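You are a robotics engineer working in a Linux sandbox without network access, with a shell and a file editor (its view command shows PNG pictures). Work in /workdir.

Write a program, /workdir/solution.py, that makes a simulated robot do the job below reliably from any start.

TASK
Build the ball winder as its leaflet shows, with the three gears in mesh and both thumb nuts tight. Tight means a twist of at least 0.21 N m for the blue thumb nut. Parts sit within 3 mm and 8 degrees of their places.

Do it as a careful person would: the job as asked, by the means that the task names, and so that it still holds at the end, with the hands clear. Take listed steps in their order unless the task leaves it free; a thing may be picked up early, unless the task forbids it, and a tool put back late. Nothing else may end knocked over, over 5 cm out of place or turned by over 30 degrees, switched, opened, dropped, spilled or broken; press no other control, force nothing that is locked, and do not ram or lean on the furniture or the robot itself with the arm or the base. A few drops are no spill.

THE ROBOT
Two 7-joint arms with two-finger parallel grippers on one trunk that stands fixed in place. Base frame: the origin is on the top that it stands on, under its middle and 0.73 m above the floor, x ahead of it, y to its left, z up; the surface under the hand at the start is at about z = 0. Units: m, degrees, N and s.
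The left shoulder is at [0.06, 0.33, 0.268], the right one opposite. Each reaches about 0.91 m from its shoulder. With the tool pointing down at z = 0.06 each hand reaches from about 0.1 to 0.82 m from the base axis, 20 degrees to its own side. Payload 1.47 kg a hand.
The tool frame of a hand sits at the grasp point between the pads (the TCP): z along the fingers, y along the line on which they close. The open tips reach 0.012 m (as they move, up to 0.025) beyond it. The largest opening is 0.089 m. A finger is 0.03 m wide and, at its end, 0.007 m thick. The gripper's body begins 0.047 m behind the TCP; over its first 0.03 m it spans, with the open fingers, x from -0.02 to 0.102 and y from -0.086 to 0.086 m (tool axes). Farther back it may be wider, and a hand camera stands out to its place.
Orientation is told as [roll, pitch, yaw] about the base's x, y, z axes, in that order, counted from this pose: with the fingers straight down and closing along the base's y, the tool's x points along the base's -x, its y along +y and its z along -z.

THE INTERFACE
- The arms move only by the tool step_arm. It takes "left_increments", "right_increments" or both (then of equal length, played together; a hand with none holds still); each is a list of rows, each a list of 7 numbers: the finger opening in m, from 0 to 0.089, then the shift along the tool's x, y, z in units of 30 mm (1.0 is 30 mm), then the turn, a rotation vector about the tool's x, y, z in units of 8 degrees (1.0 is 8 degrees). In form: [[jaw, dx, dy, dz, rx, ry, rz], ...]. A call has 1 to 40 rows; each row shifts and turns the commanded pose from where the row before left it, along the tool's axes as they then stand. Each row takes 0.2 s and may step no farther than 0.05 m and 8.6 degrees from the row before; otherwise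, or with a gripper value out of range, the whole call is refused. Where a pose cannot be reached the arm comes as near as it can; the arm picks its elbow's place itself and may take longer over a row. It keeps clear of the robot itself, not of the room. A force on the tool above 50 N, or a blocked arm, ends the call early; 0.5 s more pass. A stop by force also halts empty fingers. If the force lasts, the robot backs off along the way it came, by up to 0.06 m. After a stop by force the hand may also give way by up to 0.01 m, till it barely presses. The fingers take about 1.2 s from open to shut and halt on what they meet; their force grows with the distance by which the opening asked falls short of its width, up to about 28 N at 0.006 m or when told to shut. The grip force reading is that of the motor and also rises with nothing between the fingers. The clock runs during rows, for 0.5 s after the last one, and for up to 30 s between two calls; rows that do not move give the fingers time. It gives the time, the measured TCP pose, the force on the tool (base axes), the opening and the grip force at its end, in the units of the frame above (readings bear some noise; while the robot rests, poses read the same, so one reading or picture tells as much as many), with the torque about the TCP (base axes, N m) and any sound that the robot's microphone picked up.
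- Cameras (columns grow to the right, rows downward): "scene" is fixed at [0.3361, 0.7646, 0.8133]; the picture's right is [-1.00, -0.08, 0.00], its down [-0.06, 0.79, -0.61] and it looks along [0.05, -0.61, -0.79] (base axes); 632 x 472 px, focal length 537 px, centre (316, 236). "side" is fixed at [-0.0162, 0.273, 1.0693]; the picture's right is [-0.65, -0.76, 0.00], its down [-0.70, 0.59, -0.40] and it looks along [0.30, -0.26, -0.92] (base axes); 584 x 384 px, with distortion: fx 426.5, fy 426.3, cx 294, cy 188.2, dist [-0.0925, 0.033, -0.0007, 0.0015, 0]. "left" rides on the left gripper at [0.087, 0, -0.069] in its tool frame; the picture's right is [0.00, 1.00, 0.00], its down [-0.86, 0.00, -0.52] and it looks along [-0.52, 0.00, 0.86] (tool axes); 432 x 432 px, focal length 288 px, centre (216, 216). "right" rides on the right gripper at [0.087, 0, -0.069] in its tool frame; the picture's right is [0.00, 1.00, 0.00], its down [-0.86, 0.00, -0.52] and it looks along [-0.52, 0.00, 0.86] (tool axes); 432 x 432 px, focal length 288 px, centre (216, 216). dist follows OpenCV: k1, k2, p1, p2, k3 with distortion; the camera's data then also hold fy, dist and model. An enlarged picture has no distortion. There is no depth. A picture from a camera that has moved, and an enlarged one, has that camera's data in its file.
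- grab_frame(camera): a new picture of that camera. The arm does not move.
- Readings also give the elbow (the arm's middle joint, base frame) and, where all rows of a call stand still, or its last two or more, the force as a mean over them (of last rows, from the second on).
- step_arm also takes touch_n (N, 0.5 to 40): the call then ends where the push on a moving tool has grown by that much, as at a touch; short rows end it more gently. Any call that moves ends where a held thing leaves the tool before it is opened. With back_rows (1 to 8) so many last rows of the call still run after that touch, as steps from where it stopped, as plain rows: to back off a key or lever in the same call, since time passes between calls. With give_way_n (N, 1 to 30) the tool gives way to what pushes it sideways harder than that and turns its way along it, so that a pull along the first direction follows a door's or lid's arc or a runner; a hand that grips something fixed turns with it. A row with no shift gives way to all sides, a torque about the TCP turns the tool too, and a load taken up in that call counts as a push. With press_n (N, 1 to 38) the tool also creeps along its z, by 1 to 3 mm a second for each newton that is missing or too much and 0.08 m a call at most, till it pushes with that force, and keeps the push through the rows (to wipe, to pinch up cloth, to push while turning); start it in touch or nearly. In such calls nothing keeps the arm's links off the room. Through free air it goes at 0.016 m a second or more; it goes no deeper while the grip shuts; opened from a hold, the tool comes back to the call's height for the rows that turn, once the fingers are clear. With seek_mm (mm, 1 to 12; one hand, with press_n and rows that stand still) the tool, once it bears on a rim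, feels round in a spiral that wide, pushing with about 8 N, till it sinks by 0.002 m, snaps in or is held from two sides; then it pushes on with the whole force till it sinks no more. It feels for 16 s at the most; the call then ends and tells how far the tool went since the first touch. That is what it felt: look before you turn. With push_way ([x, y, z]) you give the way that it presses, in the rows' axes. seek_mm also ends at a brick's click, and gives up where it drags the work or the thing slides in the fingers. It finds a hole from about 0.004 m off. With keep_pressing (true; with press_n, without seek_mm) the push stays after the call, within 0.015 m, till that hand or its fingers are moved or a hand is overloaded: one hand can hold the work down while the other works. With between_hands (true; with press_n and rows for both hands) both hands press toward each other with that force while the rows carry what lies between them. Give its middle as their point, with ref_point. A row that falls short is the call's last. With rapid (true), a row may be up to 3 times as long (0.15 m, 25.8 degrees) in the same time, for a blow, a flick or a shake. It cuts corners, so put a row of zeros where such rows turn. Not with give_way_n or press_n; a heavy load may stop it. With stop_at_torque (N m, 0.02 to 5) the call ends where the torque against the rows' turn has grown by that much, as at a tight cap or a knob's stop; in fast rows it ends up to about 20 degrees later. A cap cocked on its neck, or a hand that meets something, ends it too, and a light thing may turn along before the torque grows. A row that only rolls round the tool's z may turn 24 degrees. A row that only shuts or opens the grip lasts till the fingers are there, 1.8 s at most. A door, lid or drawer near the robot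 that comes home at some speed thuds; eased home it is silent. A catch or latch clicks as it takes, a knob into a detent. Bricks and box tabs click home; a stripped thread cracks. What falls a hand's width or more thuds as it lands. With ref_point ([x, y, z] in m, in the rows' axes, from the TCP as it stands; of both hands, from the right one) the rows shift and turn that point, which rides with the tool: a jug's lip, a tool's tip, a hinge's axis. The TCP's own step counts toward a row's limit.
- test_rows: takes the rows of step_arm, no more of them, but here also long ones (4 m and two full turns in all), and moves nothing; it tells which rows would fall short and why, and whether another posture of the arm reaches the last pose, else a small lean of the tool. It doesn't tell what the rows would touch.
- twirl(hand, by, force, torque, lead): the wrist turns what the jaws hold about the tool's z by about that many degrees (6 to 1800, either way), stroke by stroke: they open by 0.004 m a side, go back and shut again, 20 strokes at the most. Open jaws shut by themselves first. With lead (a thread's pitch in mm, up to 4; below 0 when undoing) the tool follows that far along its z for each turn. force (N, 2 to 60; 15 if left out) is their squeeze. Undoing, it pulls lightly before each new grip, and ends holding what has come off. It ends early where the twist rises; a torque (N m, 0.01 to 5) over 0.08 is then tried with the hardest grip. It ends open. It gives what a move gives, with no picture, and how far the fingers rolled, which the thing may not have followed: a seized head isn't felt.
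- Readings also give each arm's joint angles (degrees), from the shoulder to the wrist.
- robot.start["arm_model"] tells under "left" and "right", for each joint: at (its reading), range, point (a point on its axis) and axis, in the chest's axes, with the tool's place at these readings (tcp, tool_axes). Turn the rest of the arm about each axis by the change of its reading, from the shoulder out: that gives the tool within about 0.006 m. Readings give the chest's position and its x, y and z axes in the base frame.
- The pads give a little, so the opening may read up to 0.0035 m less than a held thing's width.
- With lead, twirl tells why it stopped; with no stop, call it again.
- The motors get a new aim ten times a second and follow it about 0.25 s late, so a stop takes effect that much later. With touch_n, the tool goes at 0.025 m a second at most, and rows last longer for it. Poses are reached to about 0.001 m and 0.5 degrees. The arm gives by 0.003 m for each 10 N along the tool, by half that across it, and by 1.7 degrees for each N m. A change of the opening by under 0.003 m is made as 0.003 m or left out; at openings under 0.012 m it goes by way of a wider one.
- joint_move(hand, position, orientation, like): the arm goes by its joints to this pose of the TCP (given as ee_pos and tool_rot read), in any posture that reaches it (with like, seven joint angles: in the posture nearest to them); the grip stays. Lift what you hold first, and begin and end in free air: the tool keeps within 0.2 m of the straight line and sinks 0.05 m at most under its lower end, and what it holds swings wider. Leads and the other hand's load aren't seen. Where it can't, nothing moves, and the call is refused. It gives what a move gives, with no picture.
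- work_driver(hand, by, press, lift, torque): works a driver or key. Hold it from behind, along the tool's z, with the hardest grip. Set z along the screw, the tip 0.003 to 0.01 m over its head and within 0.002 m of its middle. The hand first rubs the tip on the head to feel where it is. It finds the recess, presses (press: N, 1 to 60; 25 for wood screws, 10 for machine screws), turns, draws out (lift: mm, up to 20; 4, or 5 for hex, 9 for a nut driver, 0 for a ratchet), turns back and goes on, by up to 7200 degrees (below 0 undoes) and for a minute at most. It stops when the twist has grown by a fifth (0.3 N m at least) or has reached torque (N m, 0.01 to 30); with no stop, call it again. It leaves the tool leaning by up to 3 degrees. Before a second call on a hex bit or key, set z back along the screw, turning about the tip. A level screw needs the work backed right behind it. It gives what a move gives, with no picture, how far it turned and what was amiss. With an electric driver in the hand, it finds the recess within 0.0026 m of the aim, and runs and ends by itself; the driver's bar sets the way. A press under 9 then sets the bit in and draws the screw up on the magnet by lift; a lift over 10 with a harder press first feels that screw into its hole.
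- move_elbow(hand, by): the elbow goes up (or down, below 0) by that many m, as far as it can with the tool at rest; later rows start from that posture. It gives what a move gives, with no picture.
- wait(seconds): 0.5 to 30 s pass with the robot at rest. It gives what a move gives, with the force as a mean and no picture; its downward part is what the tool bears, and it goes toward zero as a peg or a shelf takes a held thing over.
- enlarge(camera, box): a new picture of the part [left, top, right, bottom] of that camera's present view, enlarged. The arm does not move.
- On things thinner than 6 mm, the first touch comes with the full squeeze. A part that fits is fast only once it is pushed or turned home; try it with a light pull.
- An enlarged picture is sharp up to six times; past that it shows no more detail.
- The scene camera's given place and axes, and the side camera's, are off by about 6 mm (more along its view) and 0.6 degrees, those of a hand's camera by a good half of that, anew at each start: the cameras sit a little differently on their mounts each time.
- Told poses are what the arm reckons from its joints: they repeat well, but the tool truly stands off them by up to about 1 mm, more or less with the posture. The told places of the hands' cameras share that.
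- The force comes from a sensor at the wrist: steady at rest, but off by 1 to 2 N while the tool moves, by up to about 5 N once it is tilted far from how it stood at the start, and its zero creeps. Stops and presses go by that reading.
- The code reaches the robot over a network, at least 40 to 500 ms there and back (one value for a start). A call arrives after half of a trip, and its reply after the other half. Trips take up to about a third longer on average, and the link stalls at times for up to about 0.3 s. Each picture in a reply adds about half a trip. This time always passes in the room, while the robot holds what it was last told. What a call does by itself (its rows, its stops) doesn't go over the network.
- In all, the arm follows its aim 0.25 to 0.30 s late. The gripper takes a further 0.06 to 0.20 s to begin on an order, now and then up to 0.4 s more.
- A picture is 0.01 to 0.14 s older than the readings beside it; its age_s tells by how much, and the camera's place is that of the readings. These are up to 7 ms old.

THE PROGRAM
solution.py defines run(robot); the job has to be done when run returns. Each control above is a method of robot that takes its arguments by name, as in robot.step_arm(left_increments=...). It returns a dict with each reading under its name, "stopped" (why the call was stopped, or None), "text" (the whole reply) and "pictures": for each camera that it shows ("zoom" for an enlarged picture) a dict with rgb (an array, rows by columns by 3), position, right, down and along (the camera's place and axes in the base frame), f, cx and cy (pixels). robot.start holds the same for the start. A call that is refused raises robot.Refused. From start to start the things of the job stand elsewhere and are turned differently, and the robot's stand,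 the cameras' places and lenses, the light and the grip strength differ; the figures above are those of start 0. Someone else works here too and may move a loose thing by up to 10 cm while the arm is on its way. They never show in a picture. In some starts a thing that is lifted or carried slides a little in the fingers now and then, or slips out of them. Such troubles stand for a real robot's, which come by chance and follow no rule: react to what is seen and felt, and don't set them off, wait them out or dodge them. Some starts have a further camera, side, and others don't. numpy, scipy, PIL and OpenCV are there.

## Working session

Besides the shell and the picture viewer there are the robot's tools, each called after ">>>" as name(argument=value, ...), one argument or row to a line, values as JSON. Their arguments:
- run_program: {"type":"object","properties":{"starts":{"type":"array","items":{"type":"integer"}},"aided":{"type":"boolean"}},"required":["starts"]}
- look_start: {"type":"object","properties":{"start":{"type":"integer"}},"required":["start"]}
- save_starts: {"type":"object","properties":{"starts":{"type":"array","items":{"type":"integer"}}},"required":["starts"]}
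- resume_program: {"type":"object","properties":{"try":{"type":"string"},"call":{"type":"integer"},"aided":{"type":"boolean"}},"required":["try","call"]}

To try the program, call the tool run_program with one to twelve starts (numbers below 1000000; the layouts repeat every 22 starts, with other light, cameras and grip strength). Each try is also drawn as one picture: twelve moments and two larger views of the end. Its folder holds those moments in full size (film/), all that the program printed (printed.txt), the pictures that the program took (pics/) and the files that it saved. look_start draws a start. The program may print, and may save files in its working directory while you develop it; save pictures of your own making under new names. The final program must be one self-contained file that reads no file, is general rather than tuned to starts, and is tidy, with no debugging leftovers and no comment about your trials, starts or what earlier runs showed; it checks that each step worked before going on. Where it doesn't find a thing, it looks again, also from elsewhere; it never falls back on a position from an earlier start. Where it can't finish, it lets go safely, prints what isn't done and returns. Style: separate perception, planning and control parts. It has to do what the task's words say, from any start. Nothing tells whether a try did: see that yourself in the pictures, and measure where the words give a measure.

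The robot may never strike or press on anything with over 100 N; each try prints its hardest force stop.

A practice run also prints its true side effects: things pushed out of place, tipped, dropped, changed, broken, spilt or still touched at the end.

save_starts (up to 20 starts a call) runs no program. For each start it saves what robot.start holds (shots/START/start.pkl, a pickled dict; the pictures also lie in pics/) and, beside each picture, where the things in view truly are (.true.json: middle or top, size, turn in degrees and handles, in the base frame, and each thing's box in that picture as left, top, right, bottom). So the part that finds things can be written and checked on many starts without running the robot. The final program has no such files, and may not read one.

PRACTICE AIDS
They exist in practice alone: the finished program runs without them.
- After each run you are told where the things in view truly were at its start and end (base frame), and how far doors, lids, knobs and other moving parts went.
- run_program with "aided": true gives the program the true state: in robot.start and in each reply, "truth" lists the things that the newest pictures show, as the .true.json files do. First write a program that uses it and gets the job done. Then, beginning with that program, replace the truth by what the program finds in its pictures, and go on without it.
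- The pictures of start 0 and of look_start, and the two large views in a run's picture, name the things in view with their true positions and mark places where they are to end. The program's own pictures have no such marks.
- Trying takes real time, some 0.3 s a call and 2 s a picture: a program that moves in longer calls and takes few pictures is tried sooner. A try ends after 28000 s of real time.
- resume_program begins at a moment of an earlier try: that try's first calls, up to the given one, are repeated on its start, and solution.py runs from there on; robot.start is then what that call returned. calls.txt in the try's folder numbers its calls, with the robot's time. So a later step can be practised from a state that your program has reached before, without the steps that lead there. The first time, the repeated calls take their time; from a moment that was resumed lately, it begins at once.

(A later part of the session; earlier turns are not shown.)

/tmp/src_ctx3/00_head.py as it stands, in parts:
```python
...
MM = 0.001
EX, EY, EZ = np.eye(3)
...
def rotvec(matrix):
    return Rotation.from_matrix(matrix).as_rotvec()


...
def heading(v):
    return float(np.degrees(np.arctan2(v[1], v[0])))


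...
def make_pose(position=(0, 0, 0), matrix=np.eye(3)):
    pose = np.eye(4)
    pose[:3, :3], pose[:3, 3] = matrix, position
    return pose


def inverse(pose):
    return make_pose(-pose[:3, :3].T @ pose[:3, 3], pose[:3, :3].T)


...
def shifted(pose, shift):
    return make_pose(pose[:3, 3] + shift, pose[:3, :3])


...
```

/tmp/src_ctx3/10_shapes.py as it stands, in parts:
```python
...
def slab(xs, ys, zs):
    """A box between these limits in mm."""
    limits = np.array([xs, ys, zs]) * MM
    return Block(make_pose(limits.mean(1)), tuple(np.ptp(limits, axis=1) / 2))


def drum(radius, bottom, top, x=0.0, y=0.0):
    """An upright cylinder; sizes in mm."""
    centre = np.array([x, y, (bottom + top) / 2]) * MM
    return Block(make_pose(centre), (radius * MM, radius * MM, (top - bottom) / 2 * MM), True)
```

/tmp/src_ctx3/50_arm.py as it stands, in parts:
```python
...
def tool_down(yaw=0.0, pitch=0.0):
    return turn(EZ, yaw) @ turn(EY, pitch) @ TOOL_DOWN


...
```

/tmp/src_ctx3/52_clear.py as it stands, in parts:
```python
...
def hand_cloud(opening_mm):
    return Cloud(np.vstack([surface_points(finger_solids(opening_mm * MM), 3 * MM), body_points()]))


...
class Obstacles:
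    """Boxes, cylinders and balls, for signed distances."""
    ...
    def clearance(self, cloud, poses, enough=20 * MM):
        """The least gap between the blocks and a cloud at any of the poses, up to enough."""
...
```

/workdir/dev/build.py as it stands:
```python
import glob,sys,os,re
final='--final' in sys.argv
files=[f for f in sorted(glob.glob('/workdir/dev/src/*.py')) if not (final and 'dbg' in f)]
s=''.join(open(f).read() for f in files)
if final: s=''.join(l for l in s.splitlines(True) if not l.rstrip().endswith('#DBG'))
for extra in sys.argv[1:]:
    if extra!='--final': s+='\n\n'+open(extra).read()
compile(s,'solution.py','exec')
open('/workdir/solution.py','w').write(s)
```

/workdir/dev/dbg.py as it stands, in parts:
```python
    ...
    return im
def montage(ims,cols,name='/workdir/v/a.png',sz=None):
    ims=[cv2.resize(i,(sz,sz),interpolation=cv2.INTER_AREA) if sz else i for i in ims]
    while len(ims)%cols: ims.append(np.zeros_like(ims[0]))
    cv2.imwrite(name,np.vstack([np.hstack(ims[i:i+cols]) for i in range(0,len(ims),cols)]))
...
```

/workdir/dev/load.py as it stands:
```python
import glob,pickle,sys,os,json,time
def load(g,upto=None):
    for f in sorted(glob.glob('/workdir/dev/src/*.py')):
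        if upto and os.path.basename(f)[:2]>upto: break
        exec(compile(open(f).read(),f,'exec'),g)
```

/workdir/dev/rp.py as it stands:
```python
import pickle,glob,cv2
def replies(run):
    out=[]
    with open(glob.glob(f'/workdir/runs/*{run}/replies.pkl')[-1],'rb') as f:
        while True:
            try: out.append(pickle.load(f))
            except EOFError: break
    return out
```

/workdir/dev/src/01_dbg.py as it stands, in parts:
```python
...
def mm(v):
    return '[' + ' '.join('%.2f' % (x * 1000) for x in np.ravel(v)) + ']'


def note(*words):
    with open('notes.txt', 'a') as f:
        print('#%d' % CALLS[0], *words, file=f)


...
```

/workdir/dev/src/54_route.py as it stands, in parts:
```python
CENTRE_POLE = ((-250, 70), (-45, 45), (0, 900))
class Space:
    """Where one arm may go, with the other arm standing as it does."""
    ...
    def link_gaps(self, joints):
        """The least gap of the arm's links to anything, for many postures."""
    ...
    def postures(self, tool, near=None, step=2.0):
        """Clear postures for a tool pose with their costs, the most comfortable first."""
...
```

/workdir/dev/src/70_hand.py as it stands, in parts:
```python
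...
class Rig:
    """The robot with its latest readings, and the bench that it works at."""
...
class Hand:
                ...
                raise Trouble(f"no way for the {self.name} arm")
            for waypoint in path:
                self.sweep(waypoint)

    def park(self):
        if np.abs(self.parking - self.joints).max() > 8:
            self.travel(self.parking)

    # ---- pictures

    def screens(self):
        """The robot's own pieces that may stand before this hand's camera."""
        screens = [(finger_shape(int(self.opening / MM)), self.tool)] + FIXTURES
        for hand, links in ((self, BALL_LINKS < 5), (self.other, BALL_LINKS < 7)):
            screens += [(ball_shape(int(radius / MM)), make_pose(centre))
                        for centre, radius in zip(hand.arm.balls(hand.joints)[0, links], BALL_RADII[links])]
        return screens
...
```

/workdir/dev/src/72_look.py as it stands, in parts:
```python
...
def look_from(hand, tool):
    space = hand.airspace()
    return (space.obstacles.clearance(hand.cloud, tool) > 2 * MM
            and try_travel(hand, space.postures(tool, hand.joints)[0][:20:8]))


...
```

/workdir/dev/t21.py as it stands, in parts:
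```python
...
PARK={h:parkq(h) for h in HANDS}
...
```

```bash
cd /workdir/runs; grep -v stock 014_start3/notes.txt | grep -v final | cut -c1-170; tail -5 014_start0/notes.txt; tail -6 014_start0/trace.txt; tail -3 014_start4/notes.txt; tail -4 014_start4/trace.txt
```

```text
#34 calibrated left (295.59 -9.40 29.18) tilt 0.05@-50 yaw 0.2 (3.86 -2.67 3.36) tilt 0.30@-95 yaw 0.1
#81 calibrated right (295.20 -10.30 29.57) tilt 0.05@153 yaw 0.2 (2.92 -0.32 -1.91) tilt 0.37@110 yaw 0.1
#108 POSTURE [  34.    1.   -5.  115.    7.   76. -153.] [  18.    1.   12.  115.    6.   76. -153.]
#116 ===== bush on the spool axle
#116 plan bush on the spool axle left cost 0.1 (0.00 0.00 31.40) tilt 180.00@0 yaw 105.0
#121 remeasure brass bush 1 score 0.84 support 0.75 (477.65 77.08 9.43) tilt 0.02@41 yaw -0.0 -> (477.42 76.59 9.55) tilt 0.26@101 yaw 0.0
#124 remeasure brass bush 2 score 0.85 support 0.81 (477.43 76.55 9.28) tilt 0.00@111 yaw 0.0 -> (477.51 76.51 9.31) tilt 0.04@87 yaw 0.0
#127 gripped brass bush opening 13.2 of 14.0 (0.13 -0.35 31.62) tilt 179.86@-135 yaw 105.2
#130 in hand brass bush support 0.83 [-0.04 0.91 -0.14] [-0.08 -0.25 -0.  ] sd [0.11 0.06 0.12] [0.23 0.18 0.3 ]
#133 POSTURE [ 67.   3.  -8. 120.   0.  57.  29.] [ 57.   3.   2. 120.  -0.  57.  30.]
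#136 in hand brass bush support 0.66 [-0.32 -1.48 0.26] [1.75 1.77 0.  ] sd [0.13 0.05 0.14] [0.22 0.28 0.3 ]
#137 sight support 0.90 [0.27 1.05 -0.30] sd [0.06 0.09 0.18]
#138 lined up (-0.57 0.02 32.14) tilt 0.22@112 yaw -0.1 F [ 0.2  0.  -0.1]
#139 slid (-0.17 -0.25 0.03) tilt 0.25@-31 yaw -0.1 dF [-0.5  0.3  0.9] stopped in row 20 (left hand): the force on the tool changed by as much as was asked; the commande
#144 seated brass bush score 0.00 support 0.82 (-0.16 -0.80 -1.45) tilt 0.25@-119 yaw -0.0
#144 ===== bush on the idler axle
#144 plan bush on the idler axle left cost 0.9 (0.00 0.00 31.40) tilt 180.00@0 yaw 180.0
#151 remeasure brass bush 1 score 0.84 support 0.78 (305.16 416.24 9.47) tilt 0.10@142 yaw 0.0 -> (305.26 416.46 9.50) tilt 0.17@-140 yaw 0.0
#154 remeasure brass bush 2 score 0.83 support 0.79 (305.29 416.43 9.28) tilt 0.00@-100 yaw 0.0 -> (305.42 416.33 9.40) tilt 0.10@-95 yaw 0.0
#157 gripped brass bush opening 13.6 of 14.0 (-0.16 -0.30 31.42) tilt 180.00@-119 yaw -179.9
#160 in hand brass bush support 0.82 [0.16 0.43 -0.05] [ 0.11 -0.22 -0.  ] sd [0.11 0.07 0.12] [0.26 0.18 0.3 ]
#168 in hand brass bush support 0.71 [1.50 -1.13 -0.90] [ 0.91 -0.13  0.03] sd [0.12 0.04 0.13] [0.19 0.18 0.3 ]
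#169 sight support 0.86 [0.52 0.78 -0.20] sd [0.05 0.11 0.15]
#170 lined up (-0.06 -0.35 49.54) tilt 0.22@89 yaw -0.0 F [0.  0.2 0.2]
#171 slid (-0.22 -0.55 1.14) tilt 0.33@107 yaw -0.0 dF [0.1 0.  0.8] stopped in row 26 (left hand): the force on the tool changed by as much as was asked; the commanded p
#176 seated brass bush score 0.00 support 0.76 (0.84 -0.75 -1.35) tilt 0.30@-25 yaw 0.0
#176 ===== bush on the crank axle
#176 plan bush on the crank axle left cost 1.3 (0.00 0.00 31.40) tilt 180.00@0 yaw 60.0
#182 remeasure brass bush 1 score 0.79 support 0.67 (241.23 343.52 9.47) tilt 0.02@101 yaw 0.0 -> (240.94 342.98 8.84) tilt 0.97@61 yaw -0.0
#185 remeasure brass bush 2 score 0.85 support 0.82 (241.26 343.55 9.28) tilt 0.00@56 yaw -0.0 -> (241.34 343.57 9.35) tilt 0.04@17 yaw -0.0
#188 gripped brass bush opening 14.0 of 14.0 (0.16 -0.21 31.72) tilt 179.86@-45 yaw 60.0
#191 in hand brass bush support 0.80 [-0.32 0.56 -0.39] [-0.25 -0.12  0.  ] sd [0.11 0.04 0.12] [0.17 0.19 0.3 ]
#193 REFUSED joint_move it found no way there; nothing moved
#193 REFUSED joint_move it found no way there; nothing moved
#203 in hand brass bush support 0.77 [-0.89 -0.98 -0.15] [ 0.84 -0.05  0.02] sd [0.11 0.04 0.12] [0.19 0.18 0.3 ]
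#204 sight support 0.86 [0.54 1.01 -0.46] sd [0.09 0.11 0.16]
#205 lined up (-0.66 -0.13 49.41) tilt 0.15@-4 yaw -0.0 F [-0.4  0.3  0.2]
#206 slid (-0.12 0.15 0.21) tilt 0.15@-4 yaw -0.0 dF [0.1 0.3 0.6] stopped in row 26 (left hand): the force on the tool changed by as much as was asked; the commanded pos
#211 seated brass bush score 0.00 support 0.73 (-0.58 -0.62 0.17) tilt 0.57@73 yaw -0.0
#211 ===== crank gear
#211 plan crank gear right cost 0.5 (0.00 0.00 38.21) tilt 180.00@0 yaw -165.0
#220 remeasure crank gear 1 score 0.80 support 0.87 (275.24 227.58 9.75) tilt 0.24@-71 yaw 171.5 -> (275.41 227.08 9.91) tilt 0.17@162 yaw 171.6
#223 remeasure crank gear 2 score 0.81 support 0.86 (275.34 227.08 9.67) tilt 0.00@161 yaw 171.6 -> (275.18 227.08 10.03) tilt 0.15@151 yaw 171.6
#226 gripped crank gear opening 32.0 of 32.0 (0.37 -0.06 38.62) tilt 179.90@-179 yaw -165.1
#229 in hand crank gear support 0.85 [0.34 0.19 -0.75] [ 0.01  0.09 -0.07] sd [0.06 0.04 0.08] [0.07 0.08 0.04]
#235 in hand crank gear support 0.79 [-1.01 -0.19 0.33] [-0.05  0.09  0.03] sd [0.06 0.04 0.09] [0.07 0.08 0.05]
#236 sight support 0.76 [-0.17 0.17 0.10] sd [0.11 0.08 0.23]
#237 lined up (-0.14 0.31 45.75) tilt 0.10@13 yaw -0.2 F [ 0.2 -0.2 -0.9]
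#238 slid (0.07 0.16 0.35) tilt 0.20@14 yaw -0.2 dF [-0.6 -0.5  3.3] None
#243 seated crank gear score 0.51 support 0.79 (0.06 0.76 -0.07) tilt 0.12@-30 yaw -0.2
#243 ===== idler gear
#243 plan idler gear left cost 0.5 (0.00 0.00 38.38) tilt 180.00@0 yaw -165.0
#255 remeasure idler gear 1 score 0.89 support 0.90 (439.56 172.85 9.09) tilt 0.13@-134 yaw -1.6 -> (439.48 172.50 9.25) tilt 0.11@-48 yaw -1.5
#258 remeasure idler gear 2 score 0.87 support 0.89 (439.49 172.48 9.28) tilt 0.00@-45 yaw -1.5 -> (439.57 172.42 9.40) tilt 0.09@-60 yaw -1.5
#261 gripped idler gear opening 27.6 of 28.0 (0.65 -0.25 38.82) tilt 179.80@90 yaw -165.1
#264 in hand idler gear support 0.86 [0.20 0.53 0.71] [-0.17  0.08 -0.08] sd [0.07 0.03 0.08] [0.13 0.14 0.08]
#269 in hand idler gear support 0.84 [0.09 -0.30 -1.10] [ 0.07 -0.11 -0.04] sd [0.07 0.04 0.08] [0.13 0.14 0.08]
#270 sight support 0.68 [0.37 0.76 -0.12] sd [0.05 0.10 0.15]
#271 lined up (0.29 0.38 45.10) tilt 0.21@175 yaw 0.1 F [-0.2  0.4  0.1]
#272 slid (-0.55 -0.10 0.20) tilt 0.21@175 yaw 0.1 dF [-0.2 -0.2  0.8] stopped in row 24 (left hand): the force on the tool changed by as much as was asked; the commanded
#277 seated idler gear score 0.00 support 0.79 (0.03 1.00 -0.61) tilt 0.18@-55 yaw 0.0
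#277 ===== spool gear
#277 plan spool gear left cost 0.3 (0.00 0.00 38.48) tilt 180.00@0 yaw -90.0
#282 remeasure spool gear 1 score 0.78 support 0.74 (496.37 386.18 9.22) tilt 0.39@-175 yaw 30.0 -> (496.47 385.25 9.03) tilt 0.11@49 yaw 30.2
#285 remeasure spool gear 2 score 0.78 support 0.73 (496.51 385.23 9.28) tilt 0.00@49 yaw 30.2 -> (496.38 385.45 9.03) tilt 0.14@29 yaw 30.2
#288 gripped spool gear opening 24.0 of 24.0 (-0.57 0.33 38.53) tilt 179.64@-124 yaw -90.1
#291 in hand spool gear support 0.79 [0.04 -1.23 0.62] [-0.19 -0.19 -0.21] sd [0.08 0.03 0.08] [0.12 0.15 0.1 ]
#294 POSTURE [  3.  -1.  34. 121.   2.  58.  15.] [ -8.  -1.  44. 121.   2.  59.  14.]
#298 in hand spool gear support 0.78 [0.47 0.32 -0.08] [0.05 0.05 0.05] sd [0.08 0.03 0.08] [0.11 0.14 0.09]
#299 sight support 0.70 [0.06 1.04 -0.37] sd [0.07 0.08 0.13]
#300 lined up (-0.02 -0.32 28.90) tilt 0.22@6 yaw -0.1 F [-0.2  0.2  0.1]
#301 slid (-0.52 -0.62 13.60) tilt 0.22@6 yaw -0.1 dF [-0.2  0.6  0.9] stopped in row 12 (left hand): the force on the tool changed by as much as was asked; the commanded
#205 plan bush on the crank axle left cost 1.3 (0.00 0.00 31.40) tilt 180.00@0 yaw 180.0
#211 remeasure brass bush 1 score 0.83 support 0.75 (232.09 356.15 9.40) tilt 0.05@-76 yaw 0.0 -> (232.70 356.18 9.56) tilt 0.19@168 yaw -0.0
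#211    final (232.56 356.19 10.01) tilt 0.00@142 yaw -0.0
#213 MISS [-0.50 -0.19 140.83]
#215 MISS [-0.50 -0.19 140.83]
#209 291.4 step_arm left 1 {} [231.70 355.90 215.20] [0.0, -0.1, 0.1] F [0.1, 0.4, 0.4] M [-0.06, 0.01, -0.01] jaw 0.0236 0.0 None 
#210 292.5 wait left 0 {'seconds': 0.6} [231.60 355.90 215.20] [0.0, -0.1, 0.1] F [0.0, 0.3, 0.4] M [-0.04, -0.02, -0.01] jaw 0.0236 0.0 None 
#212 293.5 step_arm left 8 {} [231.60 355.90 215.20] [0.0, -0.1, 0.1] F [0.2, 0.3, 0.4] M [-0.05, 0.02, -0.01] jaw 0.0236 0.0 None 
#213 294.7 wait left 0 {'seconds': 0.6} [231.60 355.90 215.20] [0.0, -0.1, 0.1] F [0.1, 0.2, 0.4] M [-0.03, 0.01, -0.01] jaw 0.0236 0.1 None 
#214 295.5 step_arm left 8 {} [231.60 355.90 215.20] [0.0, -0.1, 0.1] F [0.1, 0.4, 0.5] M [-0.06, 0.01, -0.01] jaw 0.0236 0.1 None 
#215 296.6 wait left 0 {'seconds': 0.6} [231.60 355.90 215.20] [0.0, -0.1, 0.1] F [0.1, 0.2, 0.5] M [-0.03, 0.0, -0.01] jaw 0.0236 0.2 None 
#137    final (422.68 116.10 10.65) tilt 0.00@-149 yaw -0.0
#140 gripped brass bush opening 13.7 of 14.0 (0.07 -0.36 32.15) tilt 179.86@135 yaw -105.0
#143 in hand brass bush support 0.69 [-0.65 1.06 1.56] [-0.84  4.36  0.04] sd [0.12 0.04 0.14] [0.22 0.25 0.3 ]
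#140 202.8 step_arm left 1 {} [422.40 116.20 42.80] [0.1, -0.1, 75.0] F [0.5, -0.2, 0.2] M [0.03, 0.07, -0.02] jaw 0.0137 27.6 None 
#141 204.0 step_arm left 3 {} [422.50 116.40 72.70] [0.1, -0.1, 75.1] F [0.6, -0.1, -1.0] M [0.04, 0.1, -0.03] jaw 0.0137 27.9 None 
#142 205.2 wait left 0 {'seconds': 0.6} [422.60 116.20 72.50] [0.1, -0.1, 75.0] F [0.6, 0.1, -0.7] M [0.0, 0.09, -0.03] jaw 0.0137 27.8 None 
#144 206.8 step_arm left 7 {} [422.00 116.20 145.60] [0.0, -0.1, 75.1] F [0.2, -0.1, -0.7] M [0.01, 0.03, -0.03] jaw 0.0 23.1 stopped in row 5 (left hand): the held thing left the tool; the commanded pose is now the measured one 
```

```bash
cd /workdir/dev; python3 - <<'E'
from rp import *
R=replies('014_start0');print(R[212][2]['text']);print(R[212][2]['left_joint angles'],R[208][1])
R=replies('014_start3');print(R[301][2]['text'][-330:]); print({k:v for k,v in R[299][2]['pictures']['left'].items() if k!='rgb'}, R[299][2].keys())
import cv2,numpy as np
ims=[cv2.imread('/workdir/runs/014_start3/'+f) for f in ('o0298_held.jpg','o0299_sight.jpg')]
cv2.imwrite('/workdir/v/a.png',np.hstack(ims))
E
```

```text
6.00 times; it has an f, cx and cy of its ownTraceback (most recent call last):
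  File "<stdin>", line 2, in <module>
KeyError: 'left_joint angles'
```

View /workdir/v/a.png

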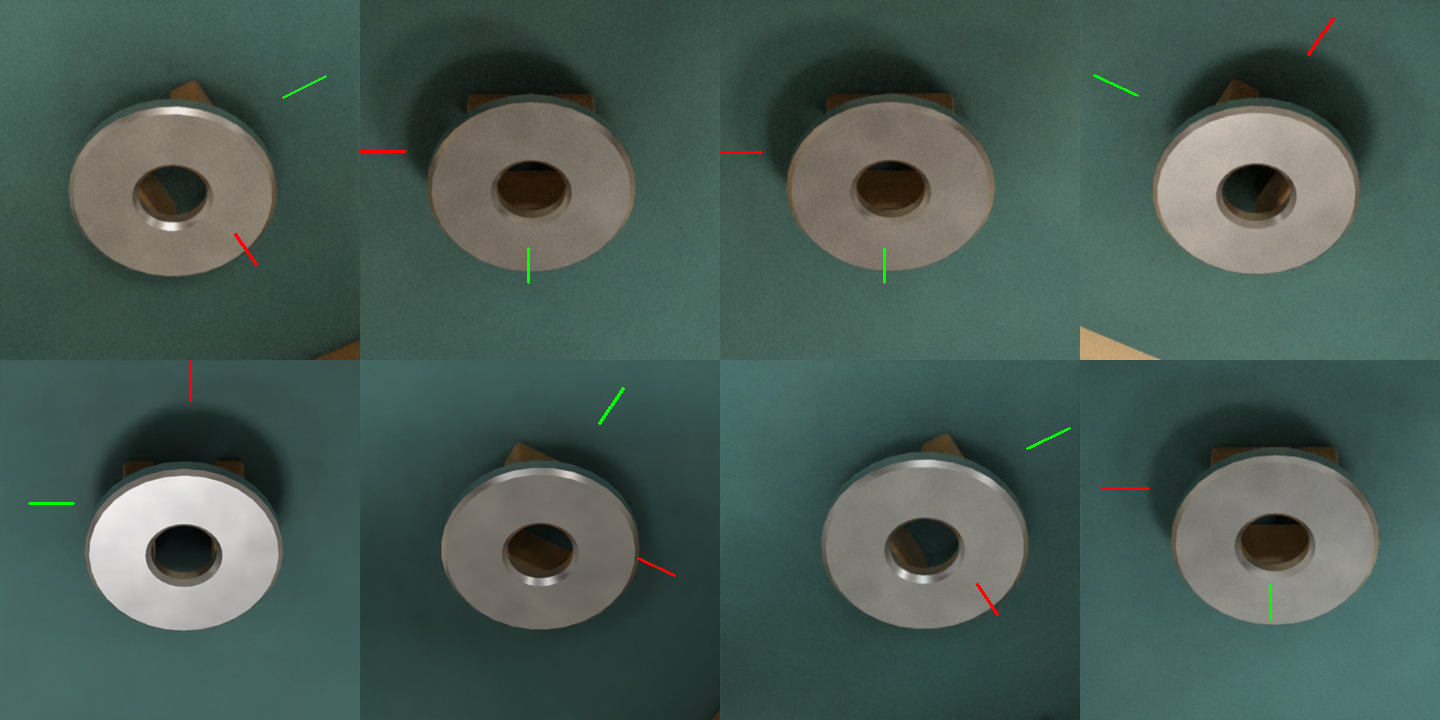

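```bash
cd /workdir/dev; cat >> rp.py <<'E'
def calls(run): return [r for r in replies(run) if r[0]!='refused']
def side(run,names,cols=None,sz=None):
    import numpy as np
    d=glob.glob(f'/workdir/runs/*{run}')[-1]
    ims=[cv2.imread(f) for n in names for f in sorted(glob.glob(f'{d}/{n}*.jpg'))]
    if sz: ims=[cv2.resize(i,(sz,sz),interpolation=cv2.INTER_AREA) for i in ims]
    cols=cols or len(ims)
    while len(ims)%cols: ims.append(ims[0]*0)
    cv2.imwrite('/workdir/v/a.png',np.vstack([np.hstack(ims[i:i+cols]) for i in range(0,len(ims),cols)]))
E
python3 - <<'E'
from rp import *
R=calls('014_start0');print(R[212][2]['text'][-300:]);print(R[212][2]['left_joint angles'],R[208][1])
R=calls('014_start3');print(R[301][2]['text'][-330:]); print({k:v for k,v in R[299][2]['pictures']['left'].items() if k!='rgb'}, R[299][2].keys())
side('014_start3',['o0298','o0299'])
E
```

```text
.0239
right_grip_force: 0.0
right_joint angles: [-44.5, -38.9, 21.3, 121.2, 8.7, 104.5, 153.0]
right_elbow: [-0.031, -0.2141, 0.5271]
left joints allow a turn about the tool's z of: [250.0, 0.0]
chest position: [0.0001, -0.0001, 0.2679]
chest axes: [[1.0, 0.0, 0.0], [0.0, 1.0, 0.0], [0.0, 0.0, 1.0]]
[61.5, -45.8, -39.5, 148.4, 151.3, -72.2, 41.1] {'hand': 'left', 'position': [0.23206636650634369, 0.35604651483990607, 0.21495907862868752], 'orientation': [0.04694549127097182, 0.01144119266981976, 4.687187630966881e-06], 'like': [64.71366897313698, -47.696246730900384, -40.73637541096853, 148.67203545822153, 149.75467245720523, -73.56804947923744, 44.0]}

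left joints allow a turn about the tool's z of: [270.0, -120.0]
chest position: [-0.0, -0.0001, 0.2679]
chest axes: [[1.0, 0.0, 0.0], [0.0, 1.0, 0.0], [0.0, 0.0, 1.0]]
stopped in row 12 (left hand): the force on the tool changed by as much as was asked; the commanded pose now lies on the row's line, as far along as the tool got
{'position': array([ 0.3932, -0.0765,  0.1807]), 'right': array([-0.0086, -0.9999, -0.0015]), 'down': array([-0.8567,  0.0066,  0.5157]), 'along': array([-0.5157,  0.0058, -0.8568]), 'f': 287.9, 'cx': 216.0, 'cy': 216.0, 'age_s': 0.086} dict_keys(['stopped', 'text', 'taken', 'pictures'])
```

View /workdir/v/a.png

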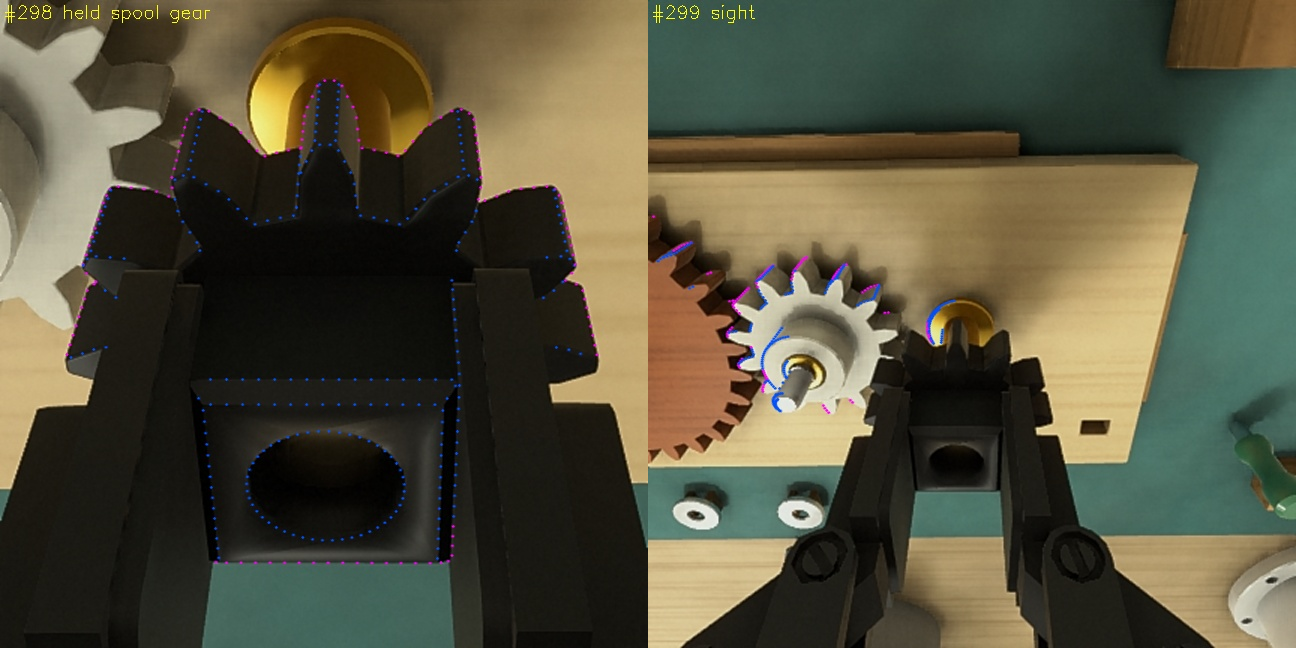

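```bash
cd /workdir; cat > solution.py <<'E'
def run(robot):
    def rep(l,r): print(l,r['left_ee_pos'],r['left_tool_rot'],r['left_contact_force'],r['left_moment'],r['stopped'])
    rep('start',robot.start)
    robot.grab_frame(camera='left')
    robot.enlarge(camera='left',box=[100,170,220,290])
    robot.grab_frame(camera='scene')
    for k in range(5):
        rep('down',robot.step_arm(left_increments=[[0,0,0,1/30,0,0,0]]*2,touch_n=14))
    robot.enlarge(camera='left',box=[100,170,220,290])
    rep('press',robot.step_arm(left_increments=[[0,0,0,0,0,0,0]]*10,press_n=12))
    robot.enlarge(camera='left',box=[100,170,220,290])
E
```

```text
(no output)
```

>>> resume_program(
  try="014_start3",
  call=301,
)

```text
start 3: the program ran to its end; ended at 454 s after 11 calls; force stops 0; side effects: winder pinion is still touched; picture: runs/015_start3/film.png
truly, at the start (base frame, m): flanged brass bush middle [0.305, 0.416, 0.024], turned -30.0 degrees; flanged brass bush middle [0.241, 0.343, 0.024], turned -70.0 degrees; flanged brass bush middle [0.477, 0.076, 0.024], turned -70.0 degrees; large crank gear middle [0.275, 0.227, 0.035], turned 171.0 degrees; white idler gear middle [0.439, 0.172, 0.022], turned -143.0 degrees; black spool gear middle [0.496, 0.385, 0.023], turned 120.0 degrees; steel axle washer middle [0.175, 0.08, 0.019], turned -90.0 degrees; steel axle washer middle [0.175, 0.02, 0.019], turned -90.0 degrees; crank grip middle [0.508, 0.236, 0.037], turned 73.0 degrees; slanted spool head middle [0.411, -0.16, 0.064], turned 90.0 degrees; spool disc middle [0.199, -0.454, 0.017], turned -29.0 degrees; winding spool middle [0.351, -0.426, 0.048], turned 88.0 degrees; wire yarn guide middle [0.285, -0.39, 0.08], turned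 -90.0 degrees; green tension post middle [0.333, -0.284, 0.035], turned 83.0 degrees; green tension post middle [0.231, -0.216, 0.035], turned 173.0 degrees; blue thumb nut middle [0.125, 0.027, 0.014], turned -25.0 degrees
truly, at the end (base frame, m): flanged brass bush middle [0.305, -0.023, 0.044], turned 119.0 degrees; flanged brass bush middle [0.305, 0.062, 0.044], turned 111.0 degrees; flanged brass bush middle [0.305, -0.076, 0.044], turned 151.0 degrees; large crank gear middle [0.306, 0.062, 0.059], turned -90.0 degrees; white idler gear middle [0.305, -0.023, 0.046], turned -141.0 degrees; black spool gear middle [0.306, -0.077, 0.061], turned 179.0 degrees; steel axle washer middle [0.175, 0.08, 0.019], turned -90.0 degrees; steel axle washer middle [0.175, 0.02, 0.019], turned -90.0 degrees; crank grip middle [0.508, 0.236, 0.037], turned 73.0 degrees; slanted spool head middle [0.411, -0.16, 0.064], turned 90.0 degrees; spool disc middle [0.199, -0.454, 0.017], turned -29.0 degrees; winding spool middle [0.351, -0.426, 0.048], turned 88.0 degrees; wire yarn guide middle [0.285, -0.39, 0.08], turned -90.0 degrees; green tension post middle [0.333, -0.284, 0.035], turned 83.0 degrees; green tension post middle [0.231, -0.216, 0.035], turned 173.0 degrees; blue thumb nut middle [0.124, 0.027, 0.014], turned -24.0 degrees
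start [0.3061, -0.0762, 0.0864] [-0.4, 0.1, 179.2] [-0.3, 0.8, 1.3] [-0.04, 0.01, 0.01] stopped in row 12 (left hand): the force on the tool changed by as much as was asked; the commanded pose now lies on the row's line, as far along as the tool got
down [0.3061, -0.0762, 0.0864] [-0.3, 0.1, 179.2] [-0.1, 0.2, 4.0] [-0.08, 0.05, 0.01] None
down [0.3061, -0.0762, 0.0864] [-0.3, 0.1, 179.2] [-1.2, 1.9, 8.0] [-0.02, 0.09, 0.0] None
down [0.3062, -0.0763, 0.0863] [-0.3, 0.0, 179.2] [-2.2, 3.5, 12.4] [0.07, 0.17, 0.0] None
down [0.3063, -0.0764, 0.0863] [-0.4, 0.0, 179.2] [-3.6, 5.3, 16.7] [0.14, 0.19, -0.01] None
down [0.3063, -0.0766, 0.0861] [-0.4, 0.0, 179.2] [-4.2, 7.0, 20.2] [0.16, 0.26, 0.0] None
press [0.3063, -0.0766, 0.086] [-0.3, 0.1, 179.2] [-2.4, 3.8, 12.6] [0.05, 0.14, 0.0] None
```

```bash
cd /workdir; cat > solution.py <<'E'
def run(robot):
    def rep(l,r): print(l,r['t'],r['left_ee_pos'],r['left_tool_rot'],r['left_contact_force'],r['left_moment'],r['stopped'],r['text'].split('\n')[-1][:200])
    rep('start',robot.start)
    r=robot.step_arm(left_increments=[[0,0,0,0,0,0,0]]*5,press_n=8,seek_mm=2)
    rep('seek',r); print(r.keys())
    rep('w',robot.wait(seconds=0.6))
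    rep('press',robot.step_arm(left_increments=[[0,0,0,0,0,0,0]]*10,press_n=5))
    rep('z',robot.step_arm(left_increments=[[0,0,0,0,0,0,0]]*3))
    rep('up',robot.step_arm(left_increments=[[0,0,0,-0.1,0,0,0]]*1))
E
```

```text
(no output)
```

>>> resume_program(
  try="014_start3",
  call=301,
)

```text
start 3: the program ran to its end; ended at 456 s after 5 calls; force stops 0; side effects: winder pinion is still touched; picture: runs/016_start3/film.png
truly, at the start (base frame, m): flanged brass bush middle [0.305, 0.416, 0.024], turned -30.0 degrees; flanged brass bush middle [0.241, 0.343, 0.024], turned -70.0 degrees; flanged brass bush middle [0.477, 0.076, 0.024], turned -70.0 degrees; large crank gear middle [0.275, 0.227, 0.035], turned 171.0 degrees; white idler gear middle [0.439, 0.172, 0.022], turned -143.0 degrees; black spool gear middle [0.496, 0.385, 0.023], turned 120.0 degrees; steel axle washer middle [0.175, 0.08, 0.019], turned -90.0 degrees; steel axle washer middle [0.175, 0.02, 0.019], turned -90.0 degrees; crank grip middle [0.508, 0.236, 0.037], turned 73.0 degrees; slanted spool head middle [0.411, -0.16, 0.064], turned 90.0 degrees; spool disc middle [0.199, -0.454, 0.017], turned -29.0 degrees; winding spool middle [0.351, -0.426, 0.048], turned 88.0 degrees; wire yarn guide middle [0.285, -0.39, 0.08], turned -90.0 degrees; green tension post middle [0.333, -0.284, 0.035], turned 83.0 degrees; green tension post middle [0.231, -0.216, 0.035], turned 173.0 degrees; blue thumb nut middle [0.125, 0.027, 0.014], turned -25.0 degrees
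truly, at the end (base frame, m): flanged brass bush middle [0.305, -0.023, 0.044], turned 119.0 degrees; flanged brass bush middle [0.305, -0.076, 0.044], turned 151.0 degrees; large crank gear middle [0.306, 0.062, 0.059], turned -90.0 degrees; white idler gear middle [0.305, -0.023, 0.046], turned -141.0 degrees; black spool gear middle [0.305, -0.076, 0.047], turned 179.0 degrees; steel axle washer middle [0.175, 0.08, 0.019], turned -90.0 degrees; steel axle washer middle [0.175, 0.02, 0.019], turned -90.0 degrees; crank grip middle [0.508, 0.236, 0.037], turned 73.0 degrees; slanted spool head middle [0.411, -0.16, 0.064], turned 90.0 degrees; spool disc middle [0.199, -0.454, 0.017], turned -29.0 degrees; winding spool middle [0.351, -0.426, 0.048], turned 88.0 degrees; wire yarn guide middle [0.285, -0.39, 0.08], turned -90.0 degrees; green tension post middle [0.333, -0.284, 0.035], turned 83.0 degrees; green tension post middle [0.231, -0.216, 0.035], turned 173.0 degrees; blue thumb nut middle [0.124, 0.027, 0.014], turned -24.0 degrees; blue thumb nut middle [0.167, 0.199, 0.02], turned -49.0 degrees
start 445.4 [0.3061, -0.0762, 0.0864] [-0.4, 0.1, 179.2] [-0.3, 0.8, 1.3] [-0.04, 0.01, 0.01] stopped in row 12 (left hand): the force on the tool changed by as much as was asked; the commanded pose now lies on the row's line, as far along as the tool got stopped in row 12 (left hand): the force on the tool changed by as much as was asked; the commanded pose now lies on the row's line, as far along as the tool got
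seek 449.9 [0.3044, -0.0757, 0.0725] [-0.2, 0.2, 179.2] [-0.6, 0.5, 1.2] [-0.05, 0.0, 0.0] stopped in row 5 (left hand): it sank and bears again, or is held from two sides; the commanded pose is now the measured one stopped in row 5 (left hand): it sank and bears again, or is held from two sides; the commanded pose is now the measured one
dict_keys(['stopped', 'text', 't', 'left_ee_pos', 'left_tool_rot', 'left_contact_force', 'left_mean force', 'left_moment', 'left_opening', 'left_grip_force', 'left_joint angles', 'left_elbow', 'right_ee_pos', 'right_tool_rot', 'right_contact_force', 'right_mean force', 'right_moment', 'right_opening', 'right_grip_force', 'right_joint angles', 'right_elbow', "left joints allow a turn about the tool's z of", 'the left tool went since the first touch', 'chest position', 'chest axes', 'stopped in row 5 (left hand)', 'pictures'])
w 451.1 [0.3047, -0.0758, 0.0725] [-0.2, 0.2, 179.3] [-0.2, 0.6, 0.6] [-0.07, 0.0, 0.0] None chest axes: [[1.0, 0.0, 0.0], [0.0, 1.0, 0.0], [0.0, 0.0, 1.0]]
press 453.7 [0.3047, -0.0763, 0.0725] [-0.2, 0.2, 179.2] [-0.9, 1.7, 4.6] [-0.03, 0.06, 0.0] None chest axes: [[1.0, 0.0, 0.0], [0.0, 1.0, 0.0], [0.0, 0.0, 1.0]]
z 454.9 [0.3047, -0.0763, 0.0725] [-0.2, 0.2, 179.2] [-0.6, 1.4, 4.5] [0.0, 0.07, -0.01] None chest axes: [[1.0, 0.0, 0.0], [0.0, 1.0, 0.0], [0.0, 0.0, 1.0]]
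up 455.8 [0.3047, -0.0763, 0.0726] [-0.2, 0.2, 179.3] [0.0, 0.6, 0.7] [-0.06, 0.01, 0.01] None chest axes: [[1.0, 0.0, 0.0], [0.0, 1.0, 0.0], [0.0, 0.0, 1.0]]
```

```bash
cd /workdir; cat > solution.py <<'E'
def run(robot):
    for row in ([0,0,4,0,0,0],[0,0,-1,0,0,0],[1,0,0,0,0,0],[-1,0,0,0,0,0],[0,1,0,0,0,0],[0,-1,0,0,0,0]):
        r=robot.test_rows(left_increments=[[0.024]+row]); print(row,r['text'], list(r.keys()))
    robot.grab_frame(camera='scene')
    r=robot.step_arm(left_increments=[[0.024,0,0,0.6,0,0,0]]*7); print(r['text'][:400],r['text'][-300:])
E
```

```text
(no output)
```

>>> resume_program(
  try="014_start0",
  call=211,
)

```text
start 0: the program ran to its end; ended at 294 s after 8 calls; force stops 0; side effects: none; picture: runs/017_start0/film.png
truly, at the start (base frame, m): flanged brass bush middle [0.232, 0.357, 0.024], turned -105.0 degrees; flanged brass bush middle [0.431, 0.221, 0.024], turned -127.0 degrees; flanged brass bush middle [0.17, -0.012, 0.015], turned -179.0 degrees; large crank gear middle [0.336, 0.287, 0.035], turned 174.0 degrees; white idler gear middle [0.419, 0.481, 0.019], turned -95.0 degrees; black spool gear middle [0.502, 0.204, 0.023], turned 38.0 degrees; steel axle washer middle [0.225, 0.13, 0.019], turned -90.0 degrees; steel axle washer middle [0.225, 0.07, 0.019], turned -90.0 degrees; crank grip middle [0.474, 0.398, 0.037], turned -114.0 degrees; slanted spool head middle [0.193, -0.27, 0.064], turned 132.0 degrees; spool disc middle [0.485, -0.096, 0.019], turned 123.0 degrees; winding spool middle [0.265, -0.374, 0.048], turned 123.0 degrees; wire yarn guide middle [0.335, -0.34, 0.08], turned -90.0 degrees; green tension post middle [0.175, 0.099, 0.026], turned 56.0 degrees; green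 tension post middle [0.428, -0.244, 0.035], turned 66.0 degrees; blue thumb nut middle [0.504, 0.051, 0.02], turned 95.0 degrees
truly, at the end (base frame, m): flanged brass bush middle [0.232, 0.357, 0.024], turned -105.0 degrees; flanged brass bush middle [0.355, -0.026, 0.044], turned 69.0 degrees; flanged brass bush middle [0.355, 0.027, 0.044], turned -148.0 degrees; large crank gear middle [0.336, 0.287, 0.035], turned 174.0 degrees; white idler gear middle [0.419, 0.481, 0.019], turned -95.0 degrees; black spool gear middle [0.502, 0.204, 0.023], turned 38.0 degrees; steel axle washer middle [0.225, 0.13, 0.019], turned -90.0 degrees; steel axle washer middle [0.225, 0.07, 0.019], turned -90.0 degrees; crank grip middle [0.474, 0.398, 0.037], turned -114.0 degrees; slanted spool head middle [0.193, -0.27, 0.064], turned 132.0 degrees; spool disc middle [0.485, -0.096, 0.019], turned 123.0 degrees; winding spool middle [0.265, -0.374, 0.048], turned 123.0 degrees; wire yarn guide middle [0.335, -0.34, 0.08], turned -90.0 degrees; green tension post middle [0.175, 0.099, 0.026], turned 56.0 degrees; green tension post middle [0.428, -0.244, 0.035], turned 66.0 degrees; blue thumb nut middle [0.504, 0.051, 0.02], turned 95.0 degrees
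[0, 0, 4, 0, 0, 0] left hand would fall short: row 1 (row 1: the arm would meet the robot's body; short by 0.12 m and 0.0 degrees; another posture of the arm reaches the last pose) ['stopped', 'text', 'left hand would fall short', 'pictures']
[0, 0, -1, 0, 0, 0] every row is in reach ['stopped', 'text', 'every row is in reach', 'pictures']
[1, 0, 0, 0, 0, 0] left hand would fall short: row 1 (row 1: the arm would meet the robot's body; short by 0.03 m and 0.0 degrees; no clear posture reaches the last pose from here; it does with the tool turned by [-11.0, 11.0, 0.0] degrees about the base axes) ['stopped', 'text', 'left hand would fall short', 'pictures']
[-1, 0, 0, 0, 0, 0] every row is in reach ['stopped', 'text', 'every row is in reach', 'pictures']
[0, 1, 0, 0, 0, 0] every row is in reach ['stopped', 'text', 'every row is in reach', 'pictures']
[0, -1, 0, 0, 0, 0] every row is in reach ['stopped', 'text', 'every row is in reach', 'pictures']
t: 293.9
left_ee_pos: [0.232, 0.356, 0.2153]
left_tool_rot: [0.0, 0.1, 0.0]
left_contact_force: [0.1, 0.3, 0.4]
left_moment: [-0.04, -0.01, -0.02]
left_opening: 0.0236
left_grip_force: 0.0
left_joint angles: [61.6, -45.7, -39.8, 148.2, 151.4, -72.3, 40.9]
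left_elbow: [0.0032, 0.5061, 0.5022]
left hand out of reach, approached as far as the arm can: row 1 (row 1: the arm would meet the robot's body 0239
right_grip_force: 0.0
right_joint angles: [-44.5, -38.9, 21.3, 121.2, 8.7, 104.5, 153.0]
right_elbow: [-0.0311, -0.2139, 0.5271]
left joints allow a turn about the tool's z of: [250.0, 0.0]
chest position: [0.0001, -0.0001, 0.2679]
chest axes: [[1.0, 0.0, 0.0], [0.0, 1.0, 0.0], [0.0, 0.0, 1.0]]
```

```bash
cd /workdir/dev; cat > x_m.py <<'E'
import re
def run(robot):
    rig=Rig(robot); h=rig.hands['left']
    for a in rig.hands.values(): a.park()
    col=Obstacles([drum(66,0,14,60,330),drum(52,0,320,60,330)]); pole=Obstacles([slab(*CENTRE_POLE)])
    def probe(name,obs,c,d,yaw,z,pitch=0):
        d=np.array(d,float)
        T0=make_pose(np.array([*c,z])+d*0.26,tool_down(yaw,pitch))
        if not look_from(h,shifted(T0,(0.25-z)*EZ)): note(name,yaw,z,'no start');return
        poses=[shifted(T0,-d*0.006*k) for k in range(39)]
        rows=[]
        for a,b in zip([h.aim,*poses],poses):
            ch=inverse(a)@b; rows.append([float(v) for v in (0.03,*ch[:3,3]/0.03,*np.degrees(rotvec(ch[:3,:3]))/8)])
        t=robot.test_rows(left_increments=rows)['text']
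        m=re.search(r'\(row (\d+): ([^;]*);',t)
        if not m: note(name,yaw,z,t[:100]);return
        k=int(m.group(1))-1
        note(name,d[:2],'yaw',yaw,'z',z,'first bad row',k,mm(poses[k][:3,3]),m.group(2),'my gap at last good %.0f'%(obs.clearance(hand_cloud(30),poses[max(k-1,0)],0.3)*1000))
    for d in ((1,0,0),(0.707,-0.707,0),(0.707,0.707,0)):
      for yaw in (0,90,180):
        for z in (0.03,0.2):
            probe('column',col,(0.06,0.33),d,yaw+heading(d),z)
    for yaw in (0,90,180):
        for z in (0.03,0.2):
            probe('pole',pole,(0.06,0.0),(1,0,0),yaw,z)
            probe('pole',pole,(0.06,0.0),(0.8,0.6,0),yaw+37,z)
            probe('othercol',Obstacles([drum(66,0,14,60,-330),drum(52,0,320,60,-330)]),(0.06,-0.33),(0.707,0.707,0),yaw+45,z) if 0 else None
E
python3 build.py x_m.py
```

```text
(no output)
```

>>> run_program(
  starts=[1],
)

```text
start 1: the program ran to its end; ended at 72 s after 63 calls; force stops 0; side effects: none; picture: runs/018_start1/film.png
truly, at the start (base frame, m): flanged brass bush middle [0.208, 0.275, 0.024], turned 111.0 degrees; flanged brass bush middle [0.458, 0.159, 0.024], turned -129.0 degrees; flanged brass bush middle [0.171, 0.331, 0.019], turned 80.0 degrees; large crank gear middle [0.35, 0.26, 0.035], turned -90.0 degrees; white idler gear middle [0.443, 0.409, 0.022], turned -134.0 degrees; black spool gear middle [0.303, 0.433, 0.02], turned 96.0 degrees; steel axle washer middle [0.225, 0.08, 0.019], turned -90.0 degrees; steel axle washer middle [0.225, 0.02, 0.019], turned -90.0 degrees; crank grip middle [0.532, 0.338, 0.037], turned 111.0 degrees; slanted spool head middle [0.23, -0.423, 0.064], turned 152.0 degrees; spool disc middle [0.469, -0.273, 0.019], turned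 93.0 degrees; winding spool middle [0.286, -0.23, 0.048], turned 104.0 degrees; wire yarn guide middle [0.335, -0.39, 0.08], turned -90.0 degrees; green tension post middle [0.466, -0.145, 0.035], turned 121.0 degrees; green tension post middle [0.472, -0.188, 0.035], turned -126.0 degrees; blue thumb nut middle [0.338, -0.188, 0.02], turned -62.0 degrees
truly, at the end (base frame, m): flanged brass bush middle [0.208, 0.275, 0.024], turned 111.0 degrees; flanged brass bush middle [0.458, 0.159, 0.024], turned -129.0 degrees; flanged brass bush middle [0.171, 0.331, 0.019], turned 80.0 degrees; large crank gear middle [0.35, 0.26, 0.035], turned -90.0 degrees; white idler gear middle [0.443, 0.409, 0.022], turned -134.0 degrees; black spool gear middle [0.303, 0.433, 0.02], turned 96.0 degrees; steel axle washer middle [0.225, 0.08, 0.019], turned -90.0 degrees; steel axle washer middle [0.225, 0.02, 0.019], turned -90.0 degrees; crank grip middle [0.532, 0.338, 0.037], turned 111.0 degrees; slanted spool head middle [0.23, -0.423, 0.064], turned 152.0 degrees; spool disc middle [0.469, -0.273, 0.019], turned 93.0 degrees; winding spool middle [0.286, -0.23, 0.048], turned 104.0 degrees; wire yarn guide middle [0.335, -0.39, 0.08], turned -90.0 degrees; green tension post middle [0.466, -0.145, 0.035], turned 121.0 degrees; green tension post middle [0.472, -0.188, 0.035], turned -126.0 degrees; blue thumb nut middle [0.338, -0.188, 0.02], turned -62.0 degrees
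```

```bash
cd /workdir/runs; cat 018_start1/notes.txt
```

```text
#7 column [1. 0.] yaw 0.0 z 0.03 first bad row 10 [260.00 330.00 30.00] the arm would meet the robot's body my gap at last good 44
#7 column [1. 0.] yaw 0.0 z 0.2 first bad row 15 [230.00 330.00 200.00] the arm would meet the robot's body my gap at last good 14
#12 column [1. 0.] yaw 90.0 z 0.03 first bad row 15 [230.00 330.00 30.00] joint 4 at its end (1 is at the shoulder) my gap at last good 58
#12 column [1. 0.] yaw 90.0 z 0.2 first bad row 18 [212.00 330.00 200.00] the arm would meet the robot's body my gap at last good 40
#14 column [1. 0.] yaw 180.0 z 0.03 first bad row 15 [230.00 330.00 30.00] joint 4 at its end (1 is at the shoulder) my gap at last good 67
#14 column [1. 0.] yaw 180.0 z 0.2 first bad row 24 [176.00 330.00 200.00] the arm would meet the robot's body my gap at last good 13
#17 column [ 0.707 -0.707] yaw -45.0 z 0.03 first bad row 10 [201.40 188.60 30.00] the arm would meet the robot's body my gap at last good 44
#17 column [ 0.707 -0.707] yaw -45.0 z 0.2 first bad row 15 [180.19 209.81 200.00] the arm would meet the robot's body my gap at last good 14
#22 column [ 0.707 -0.707] yaw 45.0 z 0.03 first bad row 15 [180.19 209.81 30.00] joint 4 at its end (1 is at the shoulder) my gap at last good 58
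#22 column [ 0.707 -0.707] yaw 45.0 z 0.2 first bad row 18 [167.46 222.54 200.00] the arm would meet the robot's body my gap at last good 40
#24 column [ 0.707 -0.707] yaw 135.0 z 0.03 first bad row 14 [184.43 205.57 30.00] the arm would meet the robot's body my gap at last good 73
#24 column [ 0.707 -0.707] yaw 135.0 z 0.2 first bad row 24 [142.01 247.99 200.00] the arm would meet the robot's body my gap at last good 13
#24 column 45.0 0.03 no start
#24 column 45.0 0.2 no start
#24 column 135.0 0.03 no start
#24 column 135.0 0.2 no start
#24 column 225.0 0.03 no start
#24 column 225.0 0.2 no start
#26 pole [1. 0.] yaw 0 z 0.03 first bad row 34 [116.00 0.00 30.00] the arm would meet the robot's body my gap at last good -44
#27 pole [0.8 0.6] yaw 37 z 0.03 first bad row 34 [104.80 33.60 30.00] the arm would meet the robot's body my gap at last good -39
#28 pole 0 0.2 every row is in reach
#29 pole 37 0.2 every row is in reach
#31 pole [1. 0.] yaw 90 z 0.03 first bad row 35 [110.00 0.00 30.00] the arm would meet the robot's body my gap at last good -21
#32 pole [0.8 0.6] yaw 127 z 0.03 first bad row 35 [100.00 30.00 30.00] the arm would meet the robot's body my gap at last good -27
#33 pole 90 0.2 every row is in reach
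#34 pole 127 0.2 every row is in reach
#36 pole 180 0.03 every row is in reach
#37 pole 217 0.03 every row is in reach
#38 pole 180 0.2 every row is in reach
#39 pole 217 0.2 every row is in reach
```

```bash
cd /workdir/dev; cat > t24.py <<'E'
from t21 import *
np.set_printoptions(precision=0,suppress=True,linewidth=170)
sp=Space(arms['left'],[slab((-1000,1000),(-1000,1000),(-200,0))],arms['right'],PARK['right'])
print(arms['left'].limits)
for p,yaw in (((260,330,30),0),((230,330,200),0),((230,330,30),90),((212,330,200),90),((230,330,30),180),((176,330,200),180),((184.4,205.6,30),135),((232,356,215),0)):
    T=make_pose(np.array(p)*MM,tool_down(yaw));Q=arms['left'].postures(T,2)
    g=sp.link_gaps(Q); P,c=sp.postures(T)
    print(p,yaw,'max gap %.0f'%(g.max()*1000),'hand %.0f'%(sp.obstacles.clearance(hand_cloud(30),T,0.1)*1000),P[:1],c[:1].round(1).tolist(),sp.link_gaps(P[:1])*1000 if len(P) else '')
E
python3 t24.py
```

```text
[[-175.  175.]
 [-116.  118.]
 [-175.  175.]
 [  -3.  181.]
 [-175.  175.]
 [ -95.  178.]
 [-175.  175.]]
(260, 330, 30) 0 max gap 78 hand 5 [[102. -37. -83. 162. 117. -43.  75.]] [1.0] [68.]
(230, 330, 200) 0 max gap 10 hand 15 [] [] 
(230, 330, 30) 90 max gap 73 hand 5 [[ 88. -20. -72. 164. 138. -29. 145.]] [1.2] [73.]
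(212, 330, 200) 90 max gap 40 hand 34 [[ 64. -98. -35. 165. -37. 111. -35.]] [0.9] [40.]
(230, 330, 30) 180 max gap 73 hand 5 [[  88.  -20.  -72.  164.  138.  -29. -125.]] [1.2] [67.]
(176, 330, 200) 180 max gap 9 hand 11 [] [] 
(184.4, 205.6, 30) 135 max gap 78 hand 5 [[ 137.  -22.  -75.  163.  135.  -30. -121.]] [1.2] [64.]
(232, 356, 215) 0 max gap 20 hand 25 [[-26. -70.  13. 165.  12.  85. 157.]] [1.5] [20.]
```

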